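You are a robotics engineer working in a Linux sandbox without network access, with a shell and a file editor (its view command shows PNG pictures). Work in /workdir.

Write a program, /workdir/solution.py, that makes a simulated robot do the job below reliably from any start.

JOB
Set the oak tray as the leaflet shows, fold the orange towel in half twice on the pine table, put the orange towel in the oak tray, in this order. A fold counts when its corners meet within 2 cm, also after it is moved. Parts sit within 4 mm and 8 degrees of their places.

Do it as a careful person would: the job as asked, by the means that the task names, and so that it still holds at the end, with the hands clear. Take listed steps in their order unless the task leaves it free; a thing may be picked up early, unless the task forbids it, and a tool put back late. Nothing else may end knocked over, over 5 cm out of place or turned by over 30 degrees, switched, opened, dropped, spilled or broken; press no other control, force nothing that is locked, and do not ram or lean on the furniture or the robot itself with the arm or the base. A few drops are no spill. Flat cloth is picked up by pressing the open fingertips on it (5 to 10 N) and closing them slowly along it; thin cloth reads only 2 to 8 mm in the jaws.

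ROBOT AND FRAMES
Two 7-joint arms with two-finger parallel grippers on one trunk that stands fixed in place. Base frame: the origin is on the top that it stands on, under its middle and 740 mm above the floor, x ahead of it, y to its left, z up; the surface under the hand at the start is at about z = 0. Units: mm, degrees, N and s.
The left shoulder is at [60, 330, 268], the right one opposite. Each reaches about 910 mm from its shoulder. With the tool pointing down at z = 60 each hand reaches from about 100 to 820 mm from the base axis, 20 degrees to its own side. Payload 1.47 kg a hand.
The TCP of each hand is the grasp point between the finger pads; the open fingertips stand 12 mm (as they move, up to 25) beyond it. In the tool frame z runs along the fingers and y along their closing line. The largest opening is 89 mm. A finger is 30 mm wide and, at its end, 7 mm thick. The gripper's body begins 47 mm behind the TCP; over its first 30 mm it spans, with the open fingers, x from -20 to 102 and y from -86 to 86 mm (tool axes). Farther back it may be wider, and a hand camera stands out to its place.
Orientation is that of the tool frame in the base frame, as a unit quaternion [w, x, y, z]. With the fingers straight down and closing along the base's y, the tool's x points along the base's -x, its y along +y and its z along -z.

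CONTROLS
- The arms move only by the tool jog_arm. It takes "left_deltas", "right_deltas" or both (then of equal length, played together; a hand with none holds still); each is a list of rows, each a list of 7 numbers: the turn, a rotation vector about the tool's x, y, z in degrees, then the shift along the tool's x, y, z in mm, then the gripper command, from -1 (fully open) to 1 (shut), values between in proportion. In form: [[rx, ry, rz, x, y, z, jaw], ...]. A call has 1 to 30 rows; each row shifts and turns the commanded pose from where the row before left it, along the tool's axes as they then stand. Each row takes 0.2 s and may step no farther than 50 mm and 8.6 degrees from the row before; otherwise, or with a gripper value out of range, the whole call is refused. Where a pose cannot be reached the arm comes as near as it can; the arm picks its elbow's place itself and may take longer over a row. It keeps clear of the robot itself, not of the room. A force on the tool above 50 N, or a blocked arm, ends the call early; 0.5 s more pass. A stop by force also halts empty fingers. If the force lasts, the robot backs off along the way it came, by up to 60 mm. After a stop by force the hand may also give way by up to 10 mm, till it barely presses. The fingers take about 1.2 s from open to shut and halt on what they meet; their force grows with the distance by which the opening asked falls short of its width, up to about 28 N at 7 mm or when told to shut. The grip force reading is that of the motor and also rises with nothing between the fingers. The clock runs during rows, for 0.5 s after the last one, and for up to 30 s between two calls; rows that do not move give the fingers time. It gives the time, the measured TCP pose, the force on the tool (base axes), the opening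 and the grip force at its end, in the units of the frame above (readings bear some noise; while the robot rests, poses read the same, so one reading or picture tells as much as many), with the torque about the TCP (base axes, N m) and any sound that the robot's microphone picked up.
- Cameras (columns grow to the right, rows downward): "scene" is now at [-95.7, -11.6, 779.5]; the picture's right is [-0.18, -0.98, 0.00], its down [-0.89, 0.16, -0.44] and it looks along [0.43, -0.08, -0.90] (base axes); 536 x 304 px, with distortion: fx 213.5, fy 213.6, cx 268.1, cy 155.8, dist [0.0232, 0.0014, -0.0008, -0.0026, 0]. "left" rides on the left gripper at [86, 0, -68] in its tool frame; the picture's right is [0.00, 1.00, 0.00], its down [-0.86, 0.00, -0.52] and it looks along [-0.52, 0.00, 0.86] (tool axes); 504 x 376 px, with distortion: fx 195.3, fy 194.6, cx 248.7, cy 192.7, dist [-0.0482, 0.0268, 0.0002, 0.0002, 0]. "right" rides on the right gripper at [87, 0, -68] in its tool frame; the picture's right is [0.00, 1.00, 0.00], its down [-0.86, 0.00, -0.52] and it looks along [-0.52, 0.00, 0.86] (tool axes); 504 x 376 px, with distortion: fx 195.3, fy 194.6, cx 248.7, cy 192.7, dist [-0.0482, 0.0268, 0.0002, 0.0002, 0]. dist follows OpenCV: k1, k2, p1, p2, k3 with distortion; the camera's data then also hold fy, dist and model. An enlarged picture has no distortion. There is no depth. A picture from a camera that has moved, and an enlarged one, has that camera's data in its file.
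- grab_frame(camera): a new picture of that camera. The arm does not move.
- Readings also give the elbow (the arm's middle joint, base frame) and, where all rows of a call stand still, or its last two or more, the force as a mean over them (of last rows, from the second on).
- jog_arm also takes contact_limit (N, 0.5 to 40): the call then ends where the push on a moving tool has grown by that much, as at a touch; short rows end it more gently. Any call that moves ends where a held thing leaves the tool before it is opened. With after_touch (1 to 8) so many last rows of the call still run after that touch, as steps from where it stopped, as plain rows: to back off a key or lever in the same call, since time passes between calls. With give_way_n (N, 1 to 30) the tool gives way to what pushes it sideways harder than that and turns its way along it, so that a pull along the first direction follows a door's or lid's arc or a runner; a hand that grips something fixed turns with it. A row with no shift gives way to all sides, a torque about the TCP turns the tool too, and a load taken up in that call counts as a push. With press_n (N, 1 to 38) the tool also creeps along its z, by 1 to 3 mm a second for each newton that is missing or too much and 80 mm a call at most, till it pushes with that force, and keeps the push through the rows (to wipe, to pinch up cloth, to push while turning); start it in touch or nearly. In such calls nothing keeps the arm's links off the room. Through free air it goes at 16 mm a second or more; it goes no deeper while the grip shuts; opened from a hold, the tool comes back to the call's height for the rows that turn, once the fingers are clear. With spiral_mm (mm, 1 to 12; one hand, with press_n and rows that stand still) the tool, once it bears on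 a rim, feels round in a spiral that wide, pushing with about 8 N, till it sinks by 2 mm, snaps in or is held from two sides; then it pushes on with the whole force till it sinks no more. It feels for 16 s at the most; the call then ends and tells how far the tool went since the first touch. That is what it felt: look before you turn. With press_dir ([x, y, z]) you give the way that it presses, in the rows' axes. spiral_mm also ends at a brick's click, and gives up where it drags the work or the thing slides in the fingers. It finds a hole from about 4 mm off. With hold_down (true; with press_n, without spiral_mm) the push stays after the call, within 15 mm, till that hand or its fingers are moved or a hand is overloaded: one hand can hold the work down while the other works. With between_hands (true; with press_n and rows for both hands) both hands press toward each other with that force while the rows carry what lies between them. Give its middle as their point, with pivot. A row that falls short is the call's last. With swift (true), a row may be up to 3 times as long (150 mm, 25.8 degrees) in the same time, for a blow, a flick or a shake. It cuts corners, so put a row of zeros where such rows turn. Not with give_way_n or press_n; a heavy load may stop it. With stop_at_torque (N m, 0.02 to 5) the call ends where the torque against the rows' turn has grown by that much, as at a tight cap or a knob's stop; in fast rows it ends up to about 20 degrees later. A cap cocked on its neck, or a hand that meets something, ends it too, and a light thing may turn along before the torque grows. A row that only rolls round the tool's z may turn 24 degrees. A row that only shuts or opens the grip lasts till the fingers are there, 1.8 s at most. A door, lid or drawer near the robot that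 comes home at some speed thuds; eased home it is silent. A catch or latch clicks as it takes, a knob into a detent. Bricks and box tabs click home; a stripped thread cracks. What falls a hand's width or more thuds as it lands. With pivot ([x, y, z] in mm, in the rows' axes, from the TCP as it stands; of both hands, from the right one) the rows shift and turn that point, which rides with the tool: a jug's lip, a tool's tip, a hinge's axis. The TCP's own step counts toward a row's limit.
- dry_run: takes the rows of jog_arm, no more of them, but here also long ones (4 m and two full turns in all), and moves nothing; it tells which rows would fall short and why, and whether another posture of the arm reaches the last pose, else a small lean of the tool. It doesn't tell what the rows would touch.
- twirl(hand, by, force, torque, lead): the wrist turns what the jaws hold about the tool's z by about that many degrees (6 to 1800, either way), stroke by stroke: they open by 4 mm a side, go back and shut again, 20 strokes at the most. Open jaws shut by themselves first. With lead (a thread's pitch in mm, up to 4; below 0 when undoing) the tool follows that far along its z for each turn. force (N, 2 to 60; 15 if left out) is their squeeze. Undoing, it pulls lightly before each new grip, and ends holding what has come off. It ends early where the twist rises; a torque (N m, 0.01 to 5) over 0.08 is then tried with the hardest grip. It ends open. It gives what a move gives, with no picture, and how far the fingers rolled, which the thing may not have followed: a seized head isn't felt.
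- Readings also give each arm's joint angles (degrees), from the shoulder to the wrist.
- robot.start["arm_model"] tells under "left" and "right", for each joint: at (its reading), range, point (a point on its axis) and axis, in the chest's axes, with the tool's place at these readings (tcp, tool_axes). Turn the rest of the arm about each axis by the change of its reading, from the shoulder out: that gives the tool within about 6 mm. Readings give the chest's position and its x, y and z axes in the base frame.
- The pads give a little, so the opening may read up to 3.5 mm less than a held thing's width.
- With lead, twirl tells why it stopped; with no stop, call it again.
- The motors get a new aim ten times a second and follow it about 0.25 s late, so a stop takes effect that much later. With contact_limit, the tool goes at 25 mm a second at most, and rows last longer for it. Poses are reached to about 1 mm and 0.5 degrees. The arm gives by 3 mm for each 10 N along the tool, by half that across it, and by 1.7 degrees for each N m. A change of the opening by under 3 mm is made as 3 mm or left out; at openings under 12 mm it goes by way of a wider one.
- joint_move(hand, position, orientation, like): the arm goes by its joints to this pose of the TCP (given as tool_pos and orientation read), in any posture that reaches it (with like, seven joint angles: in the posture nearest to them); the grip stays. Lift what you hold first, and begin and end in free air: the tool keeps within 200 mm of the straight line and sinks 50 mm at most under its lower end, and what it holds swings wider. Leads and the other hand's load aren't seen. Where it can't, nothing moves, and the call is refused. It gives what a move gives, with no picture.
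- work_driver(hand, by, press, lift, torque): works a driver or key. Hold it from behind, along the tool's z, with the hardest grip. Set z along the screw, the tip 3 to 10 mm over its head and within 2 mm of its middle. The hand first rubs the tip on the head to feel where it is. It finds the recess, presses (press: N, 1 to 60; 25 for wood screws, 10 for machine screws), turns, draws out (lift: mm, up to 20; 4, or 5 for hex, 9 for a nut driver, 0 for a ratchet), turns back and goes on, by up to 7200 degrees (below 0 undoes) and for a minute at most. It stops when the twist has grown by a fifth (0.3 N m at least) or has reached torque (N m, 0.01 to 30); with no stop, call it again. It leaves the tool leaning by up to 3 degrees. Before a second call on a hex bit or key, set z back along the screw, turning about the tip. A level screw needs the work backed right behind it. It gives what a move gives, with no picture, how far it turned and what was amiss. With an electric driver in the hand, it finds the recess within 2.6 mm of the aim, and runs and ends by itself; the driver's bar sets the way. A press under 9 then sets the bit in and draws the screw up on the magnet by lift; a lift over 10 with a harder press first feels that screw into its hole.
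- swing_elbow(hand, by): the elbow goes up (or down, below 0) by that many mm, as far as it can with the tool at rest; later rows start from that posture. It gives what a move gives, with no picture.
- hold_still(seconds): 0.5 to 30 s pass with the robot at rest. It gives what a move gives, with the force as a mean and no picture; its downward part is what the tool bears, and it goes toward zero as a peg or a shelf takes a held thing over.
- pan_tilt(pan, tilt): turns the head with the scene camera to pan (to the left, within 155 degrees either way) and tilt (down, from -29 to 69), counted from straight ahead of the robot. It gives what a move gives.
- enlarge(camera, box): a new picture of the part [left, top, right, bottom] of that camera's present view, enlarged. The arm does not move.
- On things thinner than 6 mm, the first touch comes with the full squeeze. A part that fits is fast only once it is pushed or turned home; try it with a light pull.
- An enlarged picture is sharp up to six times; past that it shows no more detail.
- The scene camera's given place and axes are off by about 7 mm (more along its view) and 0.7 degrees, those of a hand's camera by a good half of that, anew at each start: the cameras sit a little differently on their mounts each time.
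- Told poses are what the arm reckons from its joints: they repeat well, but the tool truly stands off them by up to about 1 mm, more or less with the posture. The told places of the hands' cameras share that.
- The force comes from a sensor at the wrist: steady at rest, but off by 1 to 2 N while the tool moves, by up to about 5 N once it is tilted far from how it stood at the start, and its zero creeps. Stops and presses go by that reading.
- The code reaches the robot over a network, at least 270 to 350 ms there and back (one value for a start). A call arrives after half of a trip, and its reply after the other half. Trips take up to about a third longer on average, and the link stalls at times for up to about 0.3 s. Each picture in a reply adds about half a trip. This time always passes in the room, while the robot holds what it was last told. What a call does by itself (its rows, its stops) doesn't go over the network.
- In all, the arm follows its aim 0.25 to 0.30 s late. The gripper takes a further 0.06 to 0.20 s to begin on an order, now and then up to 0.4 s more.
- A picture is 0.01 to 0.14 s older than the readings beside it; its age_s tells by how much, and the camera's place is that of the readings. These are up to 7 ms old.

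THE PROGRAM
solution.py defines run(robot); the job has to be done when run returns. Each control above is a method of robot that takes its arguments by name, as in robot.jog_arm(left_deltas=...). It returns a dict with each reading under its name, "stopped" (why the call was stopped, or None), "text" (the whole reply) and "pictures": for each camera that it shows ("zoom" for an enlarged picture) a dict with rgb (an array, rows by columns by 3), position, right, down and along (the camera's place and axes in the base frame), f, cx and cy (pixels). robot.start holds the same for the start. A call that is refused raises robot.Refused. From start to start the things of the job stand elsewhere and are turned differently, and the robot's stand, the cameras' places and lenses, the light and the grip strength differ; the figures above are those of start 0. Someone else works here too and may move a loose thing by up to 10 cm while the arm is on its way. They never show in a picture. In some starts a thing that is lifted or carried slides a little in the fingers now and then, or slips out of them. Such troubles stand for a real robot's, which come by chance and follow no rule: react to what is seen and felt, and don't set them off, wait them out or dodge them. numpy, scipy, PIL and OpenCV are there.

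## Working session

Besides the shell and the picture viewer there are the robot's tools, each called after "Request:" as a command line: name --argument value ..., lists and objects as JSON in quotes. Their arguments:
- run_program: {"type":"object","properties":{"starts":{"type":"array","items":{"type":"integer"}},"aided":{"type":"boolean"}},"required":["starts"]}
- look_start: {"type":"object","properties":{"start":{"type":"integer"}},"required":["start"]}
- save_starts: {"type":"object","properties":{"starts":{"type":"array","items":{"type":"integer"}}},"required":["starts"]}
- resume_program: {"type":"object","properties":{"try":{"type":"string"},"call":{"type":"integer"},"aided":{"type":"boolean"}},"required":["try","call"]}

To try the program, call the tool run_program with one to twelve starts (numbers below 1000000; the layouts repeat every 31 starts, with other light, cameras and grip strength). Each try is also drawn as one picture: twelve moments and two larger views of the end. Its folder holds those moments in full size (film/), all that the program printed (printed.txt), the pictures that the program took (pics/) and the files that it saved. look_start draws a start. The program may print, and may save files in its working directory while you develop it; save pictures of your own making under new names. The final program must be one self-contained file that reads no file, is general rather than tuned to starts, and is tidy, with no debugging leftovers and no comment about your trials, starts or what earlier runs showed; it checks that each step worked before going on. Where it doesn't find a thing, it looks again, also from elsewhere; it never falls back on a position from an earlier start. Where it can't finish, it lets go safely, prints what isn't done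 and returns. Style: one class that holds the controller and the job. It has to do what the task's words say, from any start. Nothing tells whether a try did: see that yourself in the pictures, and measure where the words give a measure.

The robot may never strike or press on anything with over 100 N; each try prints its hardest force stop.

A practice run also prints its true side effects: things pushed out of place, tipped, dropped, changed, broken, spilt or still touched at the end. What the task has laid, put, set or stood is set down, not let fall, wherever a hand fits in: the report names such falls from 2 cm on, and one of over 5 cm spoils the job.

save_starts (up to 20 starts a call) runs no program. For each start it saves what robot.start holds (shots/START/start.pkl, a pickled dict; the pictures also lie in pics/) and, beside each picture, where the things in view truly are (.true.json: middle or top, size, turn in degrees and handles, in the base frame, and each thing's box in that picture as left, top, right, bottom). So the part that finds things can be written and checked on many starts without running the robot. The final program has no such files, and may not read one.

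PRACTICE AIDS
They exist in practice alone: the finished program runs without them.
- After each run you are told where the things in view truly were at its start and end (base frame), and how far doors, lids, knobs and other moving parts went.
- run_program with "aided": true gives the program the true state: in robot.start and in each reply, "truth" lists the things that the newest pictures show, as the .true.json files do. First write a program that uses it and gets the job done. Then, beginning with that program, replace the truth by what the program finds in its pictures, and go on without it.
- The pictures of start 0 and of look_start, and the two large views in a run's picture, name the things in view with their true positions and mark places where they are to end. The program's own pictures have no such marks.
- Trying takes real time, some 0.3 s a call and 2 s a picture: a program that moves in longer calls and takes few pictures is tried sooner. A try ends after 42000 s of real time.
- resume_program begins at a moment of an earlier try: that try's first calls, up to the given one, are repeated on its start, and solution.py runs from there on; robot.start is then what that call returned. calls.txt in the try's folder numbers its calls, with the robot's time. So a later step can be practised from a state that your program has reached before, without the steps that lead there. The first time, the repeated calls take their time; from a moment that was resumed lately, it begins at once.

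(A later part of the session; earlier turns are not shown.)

```bash
cd /workdir && ls && wc -l src/*.py
```

```text
__pycache__
dev
pics
runs
shots
solution.py
src
start0
tmp
  159 src/0_geometry.py
  333 src/1_vision.py
  102 src/2_cloth.py
   95 src/3_arm.py
  325 src/4_control.py
  246 src/5_tray.py
  402 src/6_towel.py
   32 src/7_job.py
    5 src/9_main.py
 1699 total
```

```bash
cd /workdir && cat src/6_towel.py
```

```text
    # ------------------------------------------------------------ handling the towel

    def lane(self):
        """The y from which the table is free for the towel, to the left of the tray."""
        return placed(self.where["tray"], SHAPES["tray"].points)[:, 1].max() + 62

    def look_down(self, hand, middle, z):
        """Two views of a spot, from opposite sides and from as nearly above it as the arm gets."""
        out = bearing(at(middle, 0) - SHOULDER[hand]) / 2
        headings = sorted((out - 80, out + 80), key=lambda heading: abs(heading - self.here(hand)[3]))
        self.rise(hand, 150)
        self.opening[hand] = FULL_OPEN
        for over in np.linspace(at(middle, z), [530, -330 * SIDE[hand], 300], 7):
            path = [(over + 0.1 * z * toward(heading), attitude(heading)) for heading in headings]
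            if self.plan(hand, path)[0] > 2:
                break
        self.ready(hand, path)
        views = [self.look(hand)]
        self.move(hand, path[1])
        return views + [self.look(hand)]

    def see_towel(self):
        """The outline of the towel on the table, seen from above its middle."""
        self.park("right")
        lane = self.lane()
        for middle in ((565, lane + 195, 0), (520, lane + 80, 0), (520, lane + 380, 0)):
            with contextlib.suppress(Setback):
                for _ in range(2):
                    over = np.clip(middle, [430, lane + 60, 0], [620, 450, 0])
                    outline = Outline(self.look_down("left", over, 300), 4, self.bare_table())
                    self.cloth, middle = outline.inside, outline.middle
                    if norm(middle - over) < 110:
                        break
                return outline
        self.in_tray = True
        raise Setback("the towel is not on the table")

    def pinch(self, spots, width, then):
        """Presses the open fingertips on the cloth at each hand's point and heading, gathers it and lifts a little."""
        poses = {}
        for hand, (point, heading) in spots.items():
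            self.rise(hand, 100)
            self.opening[hand] = width
            leaning = [spot(point, attitude(heading, lean, heading), 0) for lean in (0, 12, -12, 24, -24)]
            paths = [[raised(pose, 90), pose, raised(pose, 90), *then[hand]] for pose in leaning]
            path = max(paths, key=lambda path: min(self.plan(hand, path)[0], 6))
            self.ready(hand, path)
            poses[hand] = path[1]
        self.follow({hand: [raised(pose, spots[hand][0][2] + 5)] for hand, pose in poses.items()}, step=30)
        rows = [[0] * 6 + [jaw] for jaw in [self.jaw(hand)] * 5 + np.linspace(self.jaw(hand), 1, 7).tolist()]
        self.call("jog_arm", **{hand + "_deltas": rows for hand in spots}, press_n=6)
        self.grip(spots, 0)
        self.follow({hand: [raised(pose, 25)] for hand, pose in poses.items()}, step=15)
        if min(map(self.width, spots)) < 1:
            raise Setback("the jaws did not get the towel")

    def sweep(self, hand, y, heading, stops):
        """A path of the fingertips by x, height and lean; the right hand, which reaches across, leans more."""
        share, lean_to = (1, 33) if hand == "right" else (0.75, 0)
        return [spot([x, y], attitude(heading * SIDE[hand], share * lean, lean_to), z) for x, z, lean in stops]

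    def over_edge(self, hand, y, heading, drop, end):
        """The way out over the table's far edge with a hanging cloth, down, and back, which draws it out flat."""
        stops = (-90, drop + 50, 45), (34, drop + 30, 54), (36, 50, 54), (-50, 22, 45)
        return self.sweep(hand, y, heading, [(self.edge + x, z, lean) for x, z, lean in stops] + [(end, 10, 22)])

    def pull_taut(self, pose):
        """Moves the left hand toward a pose till the cloth between the hands is taut. Gives its fingertips' y."""
        self.move("left", pose, contact_limit=3.5)
        return placed(self.pose("left"), 25 * UP)[1]

    def leave(self, hands, width):
        """Lets go of a cloth that was drawn toward the robot, and backs away from it."""
        self.grip(hands, width)
        paths = {}
        for hand in hands:
            position, axes = self.pose(hand)
            outward = -6 * SIDE[hand] * (len(hands) - 1)
            paths[hand] = [(position + shift, axes) for shift in ([-12, outward, 18], [20 * (position[0] < 500), 0, 130])]
        self.follow(paths)

    def put_towel_down(self):
        """Lays down what the hands hold of the towel, so that the held corners stand out, and lets go."""
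        holding = [hand for hand in SIDE if self.opening[hand] == 0 and self.width(hand) > 1]
        for hand in SIDE:
            if hand not in holding and self.opening[hand] < FULL_OPEN:
                with contextlib.suppress(Setback):
                    self.leave([hand], max(self.opening[hand], 50))
                    self.opening[hand] = FULL_OPEN
                    self.park(hand)
        if not holding:
            return
        tips = {hand: placed(self.pose(hand), 25 * UP) for hand in holding}
        height = max(300, *(tip[2] for tip in tips.values()))
        lanes = {"right": self.lane() + 70, "left": max(self.lane() + 200, 250)}
        if len(holding) == 2:
            lanes = {"right": self.lane(), "left": self.lane() + min(norm(tips["left"] - tips["right"]), 420)}
        for end in (450, 500, 550) if any(tip[2] > 60 or tip[0] > self.edge - 70 for tip in tips.values()) else ():
            stops = (620, height, 42), (end + 70, 112, 32), (end, 12, 25)
            paths = {hand: self.sweep(hand, lanes[hand], 70, stops) for hand in holding}
            with contextlib.suppress(Setback):
                for hand, path in paths.items():
                    self.ready(hand, [raised(self.pose(hand), 30), *path], sway=60)
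                self.follow(paths, step=30)
                break
        with contextlib.suppress(Setback):
            self.leave(holding, 50)

    # ------------------------------------------------------------ spreading the towel

    def best_tip(self, outline):
        """The corner to lift by: a sharp one toward the near right that lies free and has not been missed before."""
        def drawback(tip):
            point, _, angle = tip
            cramped = min(SHAPES[name].distance(self.where[name], at(point, 4)) for name in ("tray", "board")) < 25
            misses = sum(norm(point - missed) < 30 for missed in self.missed)
            return abs(angle - 70) + 0.5 * point @ toward(30) + 150 * (misses + cramped + 2 * (point[0] > self.edge - 25))

        return min(outline.tips() or [(outline.middle, 0, 0)], key=drawback)

    def see_tail(self, near):
        """The lowest corner of the hanging towel, if the right hand sees it from the side."""
        views = []
        for aside in (70, -35):
            position = at(near + aside * SIDEWAYS[:, 1] - 150 * SIDEWAYS[:, 2], max(near[2], 150))
            self.move("right", (position, SIDEWAYS))
            views.append(self.look("right"))
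            for name in ("tray", "board", "pink"):
                views[-1].hide(placed(self.where[name], SHAPES[name].points))
        return lowest_corner(views)

    def catch_tail(self, top, heading):
        """Brings the hanging towel's lowest corner before the right hand, which takes it. Gives the hands' distance."""
        near = at(top - [15, 50, 0], 150)
        self.opening["right"] = FULL_OPEN
        self.ready("right", [(at(near - 150 * SIDEWAYS[:, 2], 190), SIDEWAYS), (near, SIDEWAYS), self.diagonal(0)["right"][0]])
        for attempt in range(14):
            tail, held = self.see_tail(near), placed(self.pose("left"), 20 * UP)
            tail = at(held, 260) if tail is None else tail
            if norm((tail - held)[:2]) > 140 or tail[2] < 90:
                continue
            sink = min(tail[2] - 160, top[2] - 370) * (tail[2] > 205)
            side = wrap(bearing(tail - held) + 75)
            turn = np.clip(heading + np.clip(side, -25, 25) - side, -185, 10) - heading
            turn *= abs(turn) > 25 and norm((tail - held)[:2]) > 30 and attempt < 8
            if sink > 10 or turn:
                top, heading = top - sink * UP, heading + turn
                self.move("left", (top, attitude(heading, 35, -20)), step=25)
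                self.call("hold_still", seconds=1)
                tail = at(held, -sink) + rot(UP * turn) @ (tail - at(held, 0))
            elif norm(tail - near) < 10 + 2 * attempt:
                catch = tail + 6 * UP - 14 * SIDEWAYS[:, 2]
                self.move("right", (catch - 70 * SIDEWAYS[:, 2], SIDEWAYS), (catch, SIDEWAYS), step=25)
                self.grip(["right"], 0)
                if self.width("right") > 1:
                    return norm(held - tail)
                self.grip(["right"], FULL_OPEN)
                self.move("right", (catch - 100 * SIDEWAYS[:, 2], SIDEWAYS))
            near = tail
        raise Setback("the jaws did not get the hanging corner")

    def diagonal(self, span):
        """The way to lay the towel down by its diagonal: slantwise, so that the other corners trail behind."""
        stops = (440, 320, 33), (420, 240, 33), (450, 188, 33), (620, 112, 38), (700, 25, 42)
        return {hand: self.sweep(hand, min(self.lane(), 0) + 0.95 * apart, 70, stops[:1])
                + self.sweep(hand, self.lane() + apart, 70, stops[1:]) for hand, apart in (("left", span), ("right", 0))}

    def take_diagonal(self, outline):
        """Lifts the towel by a corner and catches the opposite one, which hangs lowest. Gives their distance."""
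        heading = -105
        top = np.array([535, max(self.lane() + 60, 40), 610]), attitude(heading, 35, -20)
        point, inward, _ = self.best_tip(outline)
        self.missed.append(point)
        self.pinch({"left": (point + 3 * len(self.missed) * toward(inward), inward)}, 46,
                   {"left": [top, *self.diagonal(450)["left"]]})
        self.missed.clear()
        self.move("left", raised(self.pose("left"), 190), top, step=40)
        span = self.catch_tail(top[0], heading)
        if span < TOWEL[0]:
            raise Setback("the hands do not hold opposite corners")
        return span

    def lay_diagonal(self, span):
        """Lays the towel down, folded along its diagonal. The right hand keeps its corner."""
        paths = self.diagonal(span)
        self.follow({hand: path[:1] for hand, path in paths.items()}, step=35)
        self.ready("right", paths["right"] + self.over_edge("right", self.lane(), 45, 280, 450), sway=50)
        self.ready("left", paths["left"], sway=50)
        self.follow({hand: path[1:] for hand, path in paths.items()}, step=25)
        self.move("left", raised(self.pose("left"), -15))
        self.grip(["left"], 50)
        position, axes = self.pose("left")
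        self.move("left", (position + [0, 25, 30], axes), (position + [0, 25, 110], axes))

    def take_long_edge(self, span):
        """The left hand takes the corner that shares a long edge with the right's, and both draw the towel out.

        That opens the towel only if the flap with this corner lies on top of the other one.
        """
        wanted, held, opposite, released = (np.array([x, self.lane() + share * span, 0])
                                            for x, share in ((500, 0.67), (700, 0), (520, 0.3), (715, 1)))
        views = self.look_down("left", [530, wanted[1]], 230)
        outline = Outline(views, 4, self.bare_table())
        point, inward, angle = outline.tip_near(wanted, 112)
        wrong_edge = seam(views, outline.tip_near(opposite)[0], outline.tip_near(released)[0])
        if angle > 112 or wrong_edge > seam(views, point, held) + 0.1:
            self.leave(["right"], 50)
            raise Setback("the towel's next corner does not lie on top")
        self.draw_flat({"left": (point, inward)})

    def draw_flat(self, corners):
        """Takes up the corners, pulls the long edge between the hands taut and draws the towel out flat."""
        def way(hand, apart):
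            return self.over_edge(hand, self.lane() + apart, 45, 280, 445)

        self.pinch(corners, 46, {"left": way("left", 390), "right": way("right", 0)})
        self.follow({hand: [raised(self.pose(hand), 70), way(hand, apart)[0]] for hand, apart in (("left", 330), ("right", 0))},
                    step=35)
        self.ready("right", way("right", 0), sway=60)
        apart = self.pull_taut(way("left", 425)[0]) - 8 - self.lane()
        if not -65 < apart - TOWEL[0] < 15:
            raise Setback("the hands do not hold the ends of a long edge")
        self.follow({"left": way("left", apart), "right": way("right", 0)}, step=25)
        self.leave(SIDE, 45)

    def spread(self):
        """Gets the towel to lie open and flat, and gives its outline."""
        smoothed = False
        while self.lifts_left:
            outline = self.see_towel()
            tips = [outline.corner(90, *signs) for signs in ((-1, 1), (1, 1), (1, -1), (-1, -1))]
            sides = [norm(tips[i][0] - tips[i - 3][0]) - TOWEL[i % 2] for i in range(4)]
            square, share = [62 < tip[2] < 116 for tip in tips], outline.area / np.prod(TOWEL)
            if share > 0.92 and all(square) and -28 < min(sides[0] + 12, *sides[1:]) <= max(sides) < 15:
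                return outline
            self.lifts_left -= 1
            smoothed = not smoothed and share > 0.75 and all(square[:2]) and -45 < sides[0] < 5
            with self.attempt(self.put_towel_down):
                if smoothed:
                    self.draw_flat({"right": tips[0][:2], "left": tips[1][:2]})
                else:
                    span = self.take_diagonal(outline)
                    self.lay_diagonal(span)
                    self.take_long_edge(span)
        raise Setback("the towel does not lie flat")

    # ------------------------------------------------------------ folding the towel and putting it in the tray

    def fold_lengthwise(self, outline):
        """Lifts the flat towel by the middles of its short edges, so that it folds, and draws it onto the table.

        Gives the places of its left and right corners, which trail behind and end just over the table's far edge.
        """
        overhang, trail = {"left": 24, "right": 19}, {"left": 120.5, "right": 119}

        def way(hand, y):
            return self.over_edge(hand, y, 90, 130, self.edge + overhang[hand] - trail[hand])

        middles = {hand: (outline.corner(90, -side, 1)[0] + outline.corner(90, -side, -1)[0]) / 2 for hand, side in SIDE.items()}
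        along = bearing(middles["left"] - middles["right"])
        ends = {hand: outline.points[norm(outline.points - middles[hand]).argmin()] + 15 * side * toward(along)
                for hand, side in SIDE.items()}
        y = {"right": max(40, self.lane() - 34)}
        y["left"] = y["right"] + norm(ends["left"] - ends["right"]) - 4
        self.pinch({hand: (ends[hand], along + 180 * (hand == "left")) for hand in SIDE}, 50, {hand: way(hand, y[hand]) for hand in SIDE})
        self.follow({hand: [raised(self.pose(hand), 70), way(hand, y[hand])[0]] for hand in SIDE}, step=25)
        y["left"] = self.pull_taut(way("left", y["left"] + 45)[0]) - 5
        self.follow({hand: way(hand, y[hand]) for hand in SIDE}, step=25)
        self.leave(SIDE, 40)
        self.park("right")
        middle = (y["left"] + y["right"]) / 2
        strip = Outline(self.look_down("left", [self.edge - 120, middle], 300), 8, self.bare_table())
        seen = strip.crossing(0, self.edge - 28)
        widths = [self.edge + overhang[hand] - strip.crossing(1, middle - 140 * side)[0] for hand, side in SIDE.items()]
        if abs(seen - middle - np.array([-2, 2]) * (TOWEL[0] / 4 + 1)).max() > 16 or not 120 < min(widths) <= max(widths) < 148:
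            raise Setback("the corners of the first fold do not meet")
        middle += 0.6 * (seen.mean() - middle)
        return [np.array([self.edge + overhang[hand], middle - side * 198, 0]) for hand, side in SIDE.items()]

    def corner_way(self, hand, corner, out=0):
        """The way to corners that overhang the table, on which one finger comes under them from the side."""
        side = SIDE[hand]
        axes = outstretched(16, 42 * side)
        origin = np.array([self.edge + 20 + out, corner[1], 0]) - 25 * axes[:, 2]
        gap = SHAPES["tray"].distance(self.where["tray"], placed((origin + 36 * side * LEFT, axes), hand_cloud(84))).min()
        stops = (-70, -30, 138), (0, 0, 63), (0, 25, -6), (0, 44, -6)
        return [(origin + [x + max(0, 2 - gap), side * y, z], axes) for x, y, z in stops]

    def take_corners(self, hand, corner, layers, then):
        """Takes a stack of overhanging corners by its faces, so that they stay together."""
        self.opening[hand] = 84
        self.ready(hand, self.corner_way(hand, corner) + then, least=-3)
        for out in (0, 4, 8):
            _, over, *under = self.corner_way(hand, corner, out)
            self.move(hand, over)
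            if not self.move(hand, *under, contact_limit=6):
                break
        self.grip_on_the_way(hand, 40, [0, -8 * SIDE[hand], 29])
        position, axes = self.pose(hand)
        self.move(hand, (position - 8 * AHEAD, axes), step=6)
        self.grip([hand], 0)
        self.check_hold(hand, layers)

    def check_hold(self, hand, layers):
        if self.width(hand) < 1.85 * layers:
            raise Setback("the jaws do not hold all the corners")

    def fold_across(self, start, goal):
        """Turns the strip's left corners over onto its right ones, like a page.

        They go low at first, so that the whole end tips over, and then in a taut arc, so that it doesn't drag.
        """
        turn = [spot([self.edge + x, goal[1] + share * (start[1] - goal[1]) + y], outstretched(*angles), z)
                for x, share, y, z, *angles in self.PAGE_TURN]
        self.take_corners("left", start, 2, turn)
        self.move("left", *turn[:-2], step=20)
        self.grip_on_the_way("left", 36, [0, -12, 0])
        self.move("left", *turn[-2:], step=15)

    def see_packet(self, expected):
        """Checks the size of the twice folded towel, and gives the place of its four corners."""
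        self.park("right")
        packet = Outline(self.look_down("left", [self.edge - 120, expected[1] + 115], 220), 12, self.bare_table())
        self.cloth, ends = packet.inside, packet.crossing(0, self.edge - 24)
        size = np.ptp(ends), expected[0] - packet.crossing(1, ends[0] + 50)[0]
        if abs(size - np.divide(TOWEL, 2)).max() > 20:
            raise Setback("the corners of the second fold do not meet")
        return np.array([expected[0], ends[0] - 2, 0])

    def bay_ways(self):
        """The ways to lay the hanging towel into the tray's bay, toward either end of it, and to back out."""
        tray = self.where["tray"]
        stops = (215, 305), (230, 235), (165, 185), (70, 108), (20, 51), (0, 23)
        for lean, along in itertools.product((28, 20, 12), bearing(tray[1][:, 0]) + np.array([180, 0])):
            end = placed(tray, BAY_MIDDLE) + rot(UP * along) @ [52, -68, 0]
            way = [spot(end - back * toward(along - 63), carrying(along, lean if z < 120 else 28), z) for back, z in stops]
            if self.clearance(np.concatenate([placed(pose, hand_cloud(30)) for pose in way[-2:]])) > 4:
                position, axes = way[-1]
                out = [(position - back * axes[:, 2] + z * UP, axes) for back, z in ((32, 0), (37, 45))]
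                yield way + out + [(at(position, 190), attitude(split(axes)[0]))]

    def lay_in_tray(self, corner):
        """Carries the folded towel by all four corners and lays it in the tray's bay."""
        lift = [spot([self.edge + x, corner[1] + y], carrying(0, lean), z)
                for x, y, z, lean in ((-10, 42, 75, 35), (-70, 75, 185, 25), (-140, 100, 305, 20))]
        self.park("left")
        self.take_corners("right", corner, 4, lift)
        self.move("right", *lift, step=25)
        self.cloth = np.zeros((0, 3))
        way = max(self.bay_ways(), key=lambda way: min(self.plan("right", way, 60)[0], 4), default=None)
        if way is None:
            raise Setback("there is no room in the tray")
        self.check_hold("right", 4)
        self.in_tray = True
        self.ready("right", way, sway=60, least=-10)
        self.move("right", *way[1:-3], step=20)
        self.grip(["right"], 30)
        self.move("right", *way[-3:], step=15)

    def see_bay(self):
        """The outline of what lies of the towel in and on the tray."""
        self.park("left")
        views = self.look_down("right", placed(self.where["tray"], BAY_MIDDLE), 200)
        return Outline(views, 22, SHAPES["tray"].distance(self.where["tray"], Outline.SPOTS + 4 * UP) < 40, 0.72)

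    def out_of_tray(self):
        """Brings the towel back from the tray to the table."""
        tray, self.in_tray = self.where["tray"], False
        off = within(tray, self.see_bay().inside.mean(0)) - BAY_MIDDLE
        middle = placed(tray, BAY_MIDDLE + np.clip(off, [-45, -60, 0], [20, 60, 0]))
        heading = wrap(bearing(tray[1][:, 0]) - 45, 180) + 45
        path = [spot(middle, attitude(heading), 290), self.sweep("right", self.lane() + 60, 80, [(560, 290, 25)])[0]]
        self.pinch({"right": (at(middle, 21), heading)}, 70, {"right": path})
        self.move("right", *path, step=25)
        self.put_towel_down()

    def check_bay(self):
        """Checks that the towel lies in the bay, no larger than it is with its corners together."""
        outline = self.see_bay()
        pose, half = outline.frame(0)
        off = within(self.where["tray"], pose[0]) - BAY_MIDDLE
        excess = 2 * half - np.divide(TOWEL, 2)
        if not (-18 < excess[0] < 12 and -14 < excess[1] < 8 and outline.area > 0.21 * np.prod(TOWEL)):
            raise Setback("the fold has not held")
        if abs(off[0]) > 25 or abs(off[1]) > 38:
            raise Setback("the towel does not lie inside the bay")

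    def stow_towel(self):
        """Spreads the towel, folds it twice and lays it in the tray."""
        self.folded = False
        if self.in_tray:
            self.out_of_tray()
        if len(self.set) < len(PARTS):
            self.set_tray()
        left, right = self.fold_lengthwise(self.spread())
        self.fold_across(left, right)
        self.check_tray()
        corner, self.folded = self.see_packet(right), True
        self.lay_in_tray(corner)
        self.check_bay()
        self.stowed = True
```

```bash
cd /workdir && cat src/4_control.py src/7_job.py src/9_main.py
```

```text
# ---------------------------------------------------------------- controller and job

class Job:
    GRIP_HEIGHT = {"yellow": 4, "pink": 4, "teal": 4, "crock": 6, "cork": 6.5, "dish": 9, "soap": 7}
    EASY_REACH = 615
    HOLDER = {"cork": "crock", "soap": "dish"}
    SEAT_HEIGHT = {"cork": 25.5, "soap": 13}
    SURVEY = {"left": [(450, 300, 300, -135, 0, 0), (540, 320, 240, -90, 30, -20), (470, 260, 250, -45, 0, 0),
                       (480, 200, 210, -10, 28, -90), (500, 330, 230, 10, 22, 150), (480, 420, 280, -60, 20, 30),
                       (450, 500, 300, -90, 0, 0)],
              "right": [(450, -260, 300, 135, 0, 0), (580, -250, 240, 90, 30, 0), (520, -240, 230, 45, 0, 0),
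                        (430, -270, 230, 0, 22, 180), (450, -110, 230, 0, 0, 0), (430, 80, 220, -15, 25, 110),
                        (520, -20, 230, -60, 0, 0)]}
    # x from the table's far edge, share of the strip's length and y from its right end, z, and the tool's angles
    PAGE_TURN = [(0, 1, -45, 75, 16, -35, 0), (-45, 1, -110, 101, 16, -15, -30), (-40, 0.5, 0, 101, 21, 5, -10),
                 (-22, 0.25, 20, 95, 23, 10, 10), (-13, 0, 90, 104, 25, 10, 10), (-9, 0, 66, 97, 28, 10, 10),
                 (-7, 0, 51, 69, 30, 10, 10), (-5, 0, 37, 35, 30, 6, 10), (-10, 0, 17, 65, 30, 2, 10),
                 (-41, 0, 35, 120, 30, 0, 10)]

    def __init__(self, robot):
        self.robot, self.last = robot, robot.start
        self.arms = {hand: Arm(hand, robot.start["arm_model"][hand]) for hand in SIDE}
        self.opening = {hand: FULL_OPEN for hand in SIDE}
        self.mount = {camera: np.zeros(6) for camera in ("scene", *SIDE)}
        self.lens = {hand: View(robot.start["pictures"][hand], np.zeros(6)) for hand in SIDE}
        for hand, lens in self.lens.items():
            lens.pose = compose(inverse(self.pose(hand)), lens.told)
        self.where, self.match, self.set, self.held = {}, {}, [], None
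        self.cloth, self.laundry, self.edge, self.missed = np.zeros((0, 3)), None, None, []
        self.lifts_left, self.in_tray, self.folded, self.stowed = 40, False, False, False

    # ------------------------------------------------------------ moving

    def call(self, control, **arguments):
        try:
            reply = getattr(self.robot, control)(**arguments)
        except self.robot.Refused as refusal:
            raise Setback(f"{control} was refused: {refusal}") from refusal
        if "left_tool_pos" in reply:
            self.last = reply
        if self.held:
            name, hand, hold = self.held
            self.where[name] = compose(self.pose(hand), inverse(hold))
            if "left the tool" in reply["text"] or self.width(hand) < 12:
                self.held = None
        return reply

    def pose(self, hand):
        w, *vector = self.last[hand + "_orientation"]
        return np.array(self.last[hand + "_tool_pos"], float), Rotation.from_quat([*vector, w]).as_matrix()

    def width(self, hand):
        return self.last[hand + "_width"]

    def joints(self, hand):
        return np.array([self.last[hand + "_joint angles"]], float)

    def here(self, hand):
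        return coordinates(hand, self.pose(hand), self.joints(hand)[0, 6])

    def jaw(self, hand):
        return float(1 - 2 * min(self.opening[hand] / FULL_OPEN, 1))

    def transit(self, hand, legs, end, sway):
        """The room of the arm and the hand while the joints turn from posture to posture, for many such ways."""
        arm, start = self.arms[hand], self.pose(hand)
        corners = np.r_[np.concatenate(hand_pieces(self.width(hand))), [[102, 0, -47]]]
        floor = min(placed(start, corners)[:, 2].min(), placed(end, corners)[:, 2].min(), 120) - 25
        margins = []
        for i in range(1, 2 * len(legs) - 2):
            between = (legs[i // 2] + legs[(i + 1) // 2]) / 2
            tcp, tool = arm.forward(between)[:2]
            margins += [arm.room(between) + 4, tcp[:, 2] + (tool[:, 2] @ corners.T).min(1) - floor,
                        sway + 10 - norm(tcp - start[0] - i / (2 * len(legs) - 2) * (end[0] - start[0])),
                        tcp[:, 2] - min(start[0][2], end[0][2]) + 45]
        return np.min(margins, 0)

    def plan(self, hand, path, sway=150):
        """The room that the arm has along a path, and the postures to go through first if the present one won't do.

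        The posture may change on the way to the path's start, or beforehand with the tool at rest.
        """
        arm, now, start = self.arms[hand], self.joints(hand), self.pose(hand)
        best = arm.rehearse(now, tracks({hand: self.here(hand)}, {hand: path}, 50, 12)[hand][1:]).min(), []
        for end, *rest in (path, [start, *path]):
            postures = arm.postures(end) if best[0] < 10 else []
            if len(postures):
                legs, change = np.linspace(now, postures, 5), abs(postures - now).max(1)
                if end is start:
                    legs = np.array([arm.reach(leg, start, 6)[0] for leg in legs])
                room = arm.rehearse(postures, tracks({hand: coordinates(hand, end)}, {hand: rest}, 50, 12)[hand]).min(0)
                room = np.minimum(room, self.transit(hand, legs, end, sway))
                i = np.argmax(np.minimum(room, 16) - change / 40)
                size = change[i] / 40 if end is start else abs(postures[i, 0] - now[0, 0]) / 80
                if room[i] > best[0] + 2:
                    best = room[i], legs[[4] if size < 1 else [2, 4] if size < 2 else [1, 2, 3, 4], i]
        return best

    def ready(self, hand, path, sway=150, least=-6):
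        """Goes to the start of a path, in a posture from which the arm can follow all of it."""
        room, legs = self.plan(hand, path, sway)
        if room < least:
            raise Setback(f"the {hand} arm has no room for that")
        with contextlib.suppress(Setback):
            for leg in legs:
                (tcp,), (tool,) = self.arms[hand].forward(leg[None])[:2]
                *vector, w = Rotation.from_matrix(tool).as_quat().tolist()
                self.call("joint_move", hand=hand, position=tcp.tolist(), orientation=[w, *vector], like=leg.tolist())
        self.move(hand, path[0])

    def follow(self, paths, step=45, **options):
        """Moves the hands through their waypoints. With a contact limit, tells whether something was touched."""
        rows = {}
        for hand, poses in tracks({hand: self.here(hand) for hand in paths}, paths, step, 8).items():
            arm, now = self.arms[hand], self.joints(hand)
            if arm.rehearse(now, poses)[0, 0] < min(-12, arm.room(now)[0] - 5):
                raise Setback(f"the {hand} arm would run out of room")
            steps = [compose(inverse(a), b) for a, b in zip(poses, poses[1:])]
            rows[hand + "_deltas"] = [np.r_[rotvec(turn), shift, self.jaw(hand)].tolist() for shift, turn in steps]
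        for first in range(0, len(steps), 30):
            reply = self.call("jog_arm", **{key: value[first:first + 30] for key, value in rows.items()}, **options)
            if reply["stopped"] and "contact_limit" in options and "left the tool" not in reply["stopped"]:
                return True
            if reply["stopped"] or "out of reach" in reply["text"]:
                raise Setback(reply["stopped"] or "a pose is out of reach")
        return False

    def move(self, hand, *path, **options):
        return self.follow({hand: path}, **options)

    def grip(self, hands, width):
        """Opens or shuts the jaws. A grip that stalls before it squeezes is eased and shut again."""
        self.opening.update({hand: width for hand in hands})
        self.call("jog_arm", **{hand + "_deltas": [[0] * 6 + [self.jaw(hand)]] for hand in hands})
        for hand in list(hands) * 2:
            if width == 0 and self.last[hand + "_gripper_force"] < 13:
                eased = 1 - 2 * min((self.width(hand) + 6) / FULL_OPEN, 1)
                self.call("jog_arm", **{hand + "_deltas": [[0] * 6 + [eased], [0] * 6 + [1]]})

    def grip_on_the_way(self, hand, width, shift):
        """Takes the jaws to an opening while the hand makes a short move."""
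        before, self.opening[hand] = self.jaw(hand), width
        step = (np.array(shift) / 5 @ self.pose(hand)[1]).tolist()
        jaws = np.linspace(before, self.jaw(hand), 6)[1:].tolist()
        self.call("jog_arm", **{hand + "_deltas": [[0, 0, 0, *step, jaw] for jaw in jaws]})

    def press(self, hand, force, **options):
        self.call("jog_arm", **{hand + "_deltas": [[0] * 6 + [self.jaw(hand)]] * 7}, press_n=force, **options)

    def rise(self, hand, height):
        position, axes = self.pose(hand)
        if position[2] < height - 5:
            self.move(hand, (at(position, height), axes), step=30)

    def park(self, hand):
        home = np.array([440.0, -470 * SIDE[hand], 290]), attitude(70 * SIDE[hand])
        if norm(self.pose(hand)[0] - home[0]) > 50:
            self.rise(hand, 170)
            if self.plan(hand, [home])[0] < 4:
                self.rise(hand, 260)
            self.ready(hand, [home], sway=200, least=-12)

    def clearance(self, points, ignore=(), table=True):
        """How near points come to the table, the cloths and the other things."""
        gaps = [points[:, 2].min() + 3] * table
        for name, pose in self.where.items():
            x, y, z = within(pose, points).T
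            if name == "leaflet":
                gaps.append(np.maximum(0.877 * (x - 94) + 0.48 * z, abs(y) - 210).min())
            elif name == "tray":
                outside = np.max([abs(x) - 135, abs(y) - 140, z + 3 - np.where(x > 53, WELL_TOP, TRAY_RIM)], 0)
                in_bay = np.min([88 - abs(x - BAY_MIDDLE[0]), 131 - abs(y), z + 3 - TRAY_FLOOR], 0)
                gaps.append(np.maximum(outside, in_bay).min() + 99 * (name in ignore))
            elif name not in ignore:
                gaps.append(SHAPES[name].distance(pose, points).min())
        if len(self.cloth):
            gaps.append(np.maximum(KDTree(self.cloth[:, :2]).query(points[:, :2])[0], points[:, 2] - 80).min() + 2)
        return min(gaps)

    # ------------------------------------------------------------ looking

    def view_of(self, camera, picture):
        pieces = [placed(self.pose(camera), piece) for piece in hand_pieces(self.width(camera))] if camera in SIDE else []
        return View(picture, self.mount[camera], pieces)

    def look(self, camera):
        return self.view_of(camera, self.call("grab_frame", camera=camera)["pictures"][camera])

    def close_up(self, hand, point, radius):
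        lens = self.lens[hand]
        corners = within(self.pose(hand), point) + box((-radius, radius), (-radius, radius), [0]) @ lens.pose[1].T
        pixels = np.int32(np.clip(lens.project(corners), 0, np.array(lens.clear.shape[::-1]) - 1))
        if np.ptp(pixels, axis=0).min() < 40:
            return self.look(hand)
        reply = self.call("enlarge", camera=hand, box=np.r_[pixels.min(0), pixels.max(0)].tolist())
        return self.view_of(hand, reply["pictures"]["zoom"])

    def survey_path(self, hand):
        return [(np.array(stop[:3], float), attitude(*stop[3:])) for stop in self.SURVEY[hand]]

    def avoid_leaflet(self, pose):
        sheet = [(94 - z * 145 / 265, y, z) for z, count in ((265, 22), (200, 8), (130, 8), (60, 8))
                 for y in np.linspace(-210, 210, count)]
        for arm in self.arms.values():
            arm.leaflet = placed(pose, sheet)

    def survey(self):
        """Looks the table over with both hands, calibrates their cameras and finds everything.

        The leaflet stands close to the upper arms, so it is looked for before more than the wrists move.
        """
        views = {hand: [self.look(hand)] for hand in SIDE}
        self.follow({hand: [(self.pose(hand)[0], attitude(-25 * side))] for hand, side in SIDE.items()})
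        score, pose = search("leaflet", [self.look(hand) for hand in SIDE], self.open_table("leaflet"))
        if score > 0.2:
            self.avoid_leaflet(pose)
        for hand in SIDE:
            self.ready(hand, self.survey_path(hand), sway=200, least=-30)
        for stops in zip(*map(self.survey_path, SIDE)):
            self.follow({hand: [stop] for hand, stop in zip(SIDE, stops)})
            for hand in SIDE:
                views[hand].append(self.look(hand))
        for hand in SIDE:
            self.mount[hand] = calibrate(views[hand])
            for view in views[hand]:
                view.remount(self.mount[hand])
        near = views["right"][2:] + views["left"][3:5]
        self.laundry = cv2.dilate(expanse(SHAPES["yellow"].colour, near), None, iterations=3) > 0
        for name in ("leaflet", "tray", "board", *PARTS):
            score, self.where[name] = search(name, near, self.open_table(name))
            if score < 0.22 and name not in PARTS:
                self.find_again(name, [])
        self.avoid_leaflet(self.where["leaflet"])
        self.edge = far_edge(views["left"] + views["right"])
        self.cloth = Outline(views["left"][1:4], 12, self.bare_table()).inside
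        self.level_camera()

    def open_table(self, name):
        if name == "leaflet":
            return GRID[..., 0] < 240
        x, y, _ = np.moveaxis(within(self.where["leaflet"], GRID), -1, 0)
        in_reach = np.min([norm(GRID - at(shoulder, 0)) for shoulder in SHOULDER.values()], 0) < 690
        return ((x > 105) | (abs(y) > 220)) & (abs(GRID[..., 0] - 450) < 270) & in_reach & ~self.laundry

    def bare_table(self):
        """The spots of an outline that are on the table, but not on the tray or the board, whose wood is reddish."""
        gaps = [SHAPES[name].distance(self.where[name], Outline.SPOTS + 4 * UP) for name in ("tray", "board")]
        return (np.min(gaps, 0) > 5) & (Outline.SPOTS[..., 0] < self.edge - 1)

    def find_again(self, name, tried):
        """Looks the whole table over for a thing that is not at the spots tried."""
        self.park("left")
        self.rise("right", 200)
        views = []
        for stop in self.survey_path("right")[1:]:
            self.ready("right", [stop])
            views.append(self.look("right"))
        untried = np.all([norm(GRID - at(point, 0)) > 35 for point in tried], 0)
        self.where[name] = search(name, views, self.open_table(name) & untried)[1]

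    def focus(self, name):
        """The point to look at: a part's middle, or the tray's next empty well."""
        if name in PARTS:
            return np.minimum(self.where[name][0], [np.inf, np.inf, 55])
        empty = [(80, 0.8 * well[1], WELL_TOP) for part, well in WELLS.items() if part not in self.set]
        return placed(self.where[name], (empty + [(50, 0, WELL_TOP)])[0])

    def view_on(self, hand, name):
        """A close view of a thing, less what the parts in the hand or in the tray cover."""
        view = self.close_up(hand, self.focus(name), 75 if name in PARTS else 300 if self.held or "dish" in self.set else 150)
        for part in self.set * (name == "tray") + list(self.held[:1] if self.held else ()):
            view.hide(placed(self.where[part], SHAPES[part].points))
        return view

    def still_there(self, hand, name):
        view, before = self.view_on(hand, name), self.where[name]
        if name in PARTS:
            score, pose = refine(SHAPES[name], [view], before, [3, 3, 0], [0, 0, 4])
        else:
            score, pose = locate(name, [view], before, self.open_table(name))
        across = np.cross(pose[0] - before[0], unit(before[0] - view.pose[0]))
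        return score > 0.45 * self.match[name] and norm(across) < (4 if name in PARTS else 6)

    def keep_track(self, views, but):
        """Follows loose parts that someone has moved, so that the hands keep clear of them."""
        for name in set(BRIGHT_PARTS) - {but, *self.set, self.held and self.held[0]}:
            points = placed(self.where[name], 0.7 * SHAPES[name].points)[None]
            in_sight = [view for view in views if sample(view.clear, view.project(points)).all()]
            if in_sight and colour_vote(SHAPES[name].colour, in_sight, points).mean() < 0.1:
                score, pose = search(name, views, self.open_table(name) & (norm(GRID - at(points[0, 0], 0)) < 125))
                if score > 0.25:
                    self.where[name] = pose

    def inspect(self, name):
        """Measures a thing from opposite sides, and searches for it if it has gone."""
        tried, height = [], 210 if name == "tray" and "dish" in self.set else 150
        for attempt in range(6):
            middle, paths = self.focus(name), {}
            for hand in ("right", "left")[:1 + (name in PARTS)]:
                out = bearing(middle - SHOULDER[hand]) / 2 + 25 * (attempt % 2)
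                headings = sorted((out - 75, out + 75), key=lambda heading: abs(heading - self.here(hand)[3]))
                reach = at(middle - SHOULDER[hand], 0)
                over = at(middle, height) - np.clip(norm(reach) - 640, 0, 35) * unit(reach)
                paths[hand] = [(over + 15 * toward(heading), attitude(heading)) for heading in headings]
            hand = self.held[1] if self.held else max(paths, key=lambda hand: min(self.plan(hand, paths[hand])[0], 4))
            self.park(other(hand))
            self.rise(hand, 150)
            self.ready(hand, paths[hand])
            views, wide = [self.view_on(hand, name)], [self.look(hand)]
            self.move(hand, paths[hand][1])
            views.append(self.view_on(hand, name))
            self.keep_track(wide + [self.look(hand)], name)
            score, pose = locate(name, views, self.where[name], self.open_table(name))
            if name in PARTS and score < 0.45 and norm(self.seat(name)[0] - middle) < 70:
                score, pose = max((score, pose), settle(name, views, self.seat(name), 4), key=lambda match: match[0])
            if score > 0.32 - 0.01 * attempt:
                self.where[name], self.match[name] = pose, score
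                if norm(self.focus(name) - middle) < 30:
                    return views
            elif attempt % 2:
                tried.append(middle)
                self.find_again(name, tried)
        raise Setback(f"the {name} is not to be seen")

    # ------------------------------------------------------------ the whole job

    @contextlib.contextmanager
    def attempt(self, recover):
        """Ends its block at a setback, or at pictures that make no sense, and lets go safely."""
        try:
            yield
        except (Setback, ValueError, IndexError, cv2.error) as setback:
            print(f"Setback: {setback}")
            with contextlib.suppress(Setback):
                recover()

    def persist(self, stage, recover, tries):
        for _ in range(tries):
            with self.attempt(recover):
                stage()
                return True
        return False

    def work(self):
        """Does the stages in their order, each only if those before it have worked. Gives what is not done."""
        for stage in ((self.survey, self.free_hands, 3), (self.set_tray, self.free_hands, 3),
                      (self.stow_towel, self.put_towel_down, 12), (self.set_tray, self.free_hands, 2)):
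            if not self.persist(*stage):
                break
        for hand in SIDE:
            with contextlib.suppress(Setback):
                self.park(hand)
        steps = {**{f"setting the {name}": name in self.set for name in PARTS},
                 "folding the towel": self.folded, "putting the towel in the tray": self.stowed}
        return [step for step, done in steps.items() if not done]


def run(robot):
    undone = Job(robot).work()
    print("Not done: " + ", ".join(undone) if undone else "The job is done.")
```

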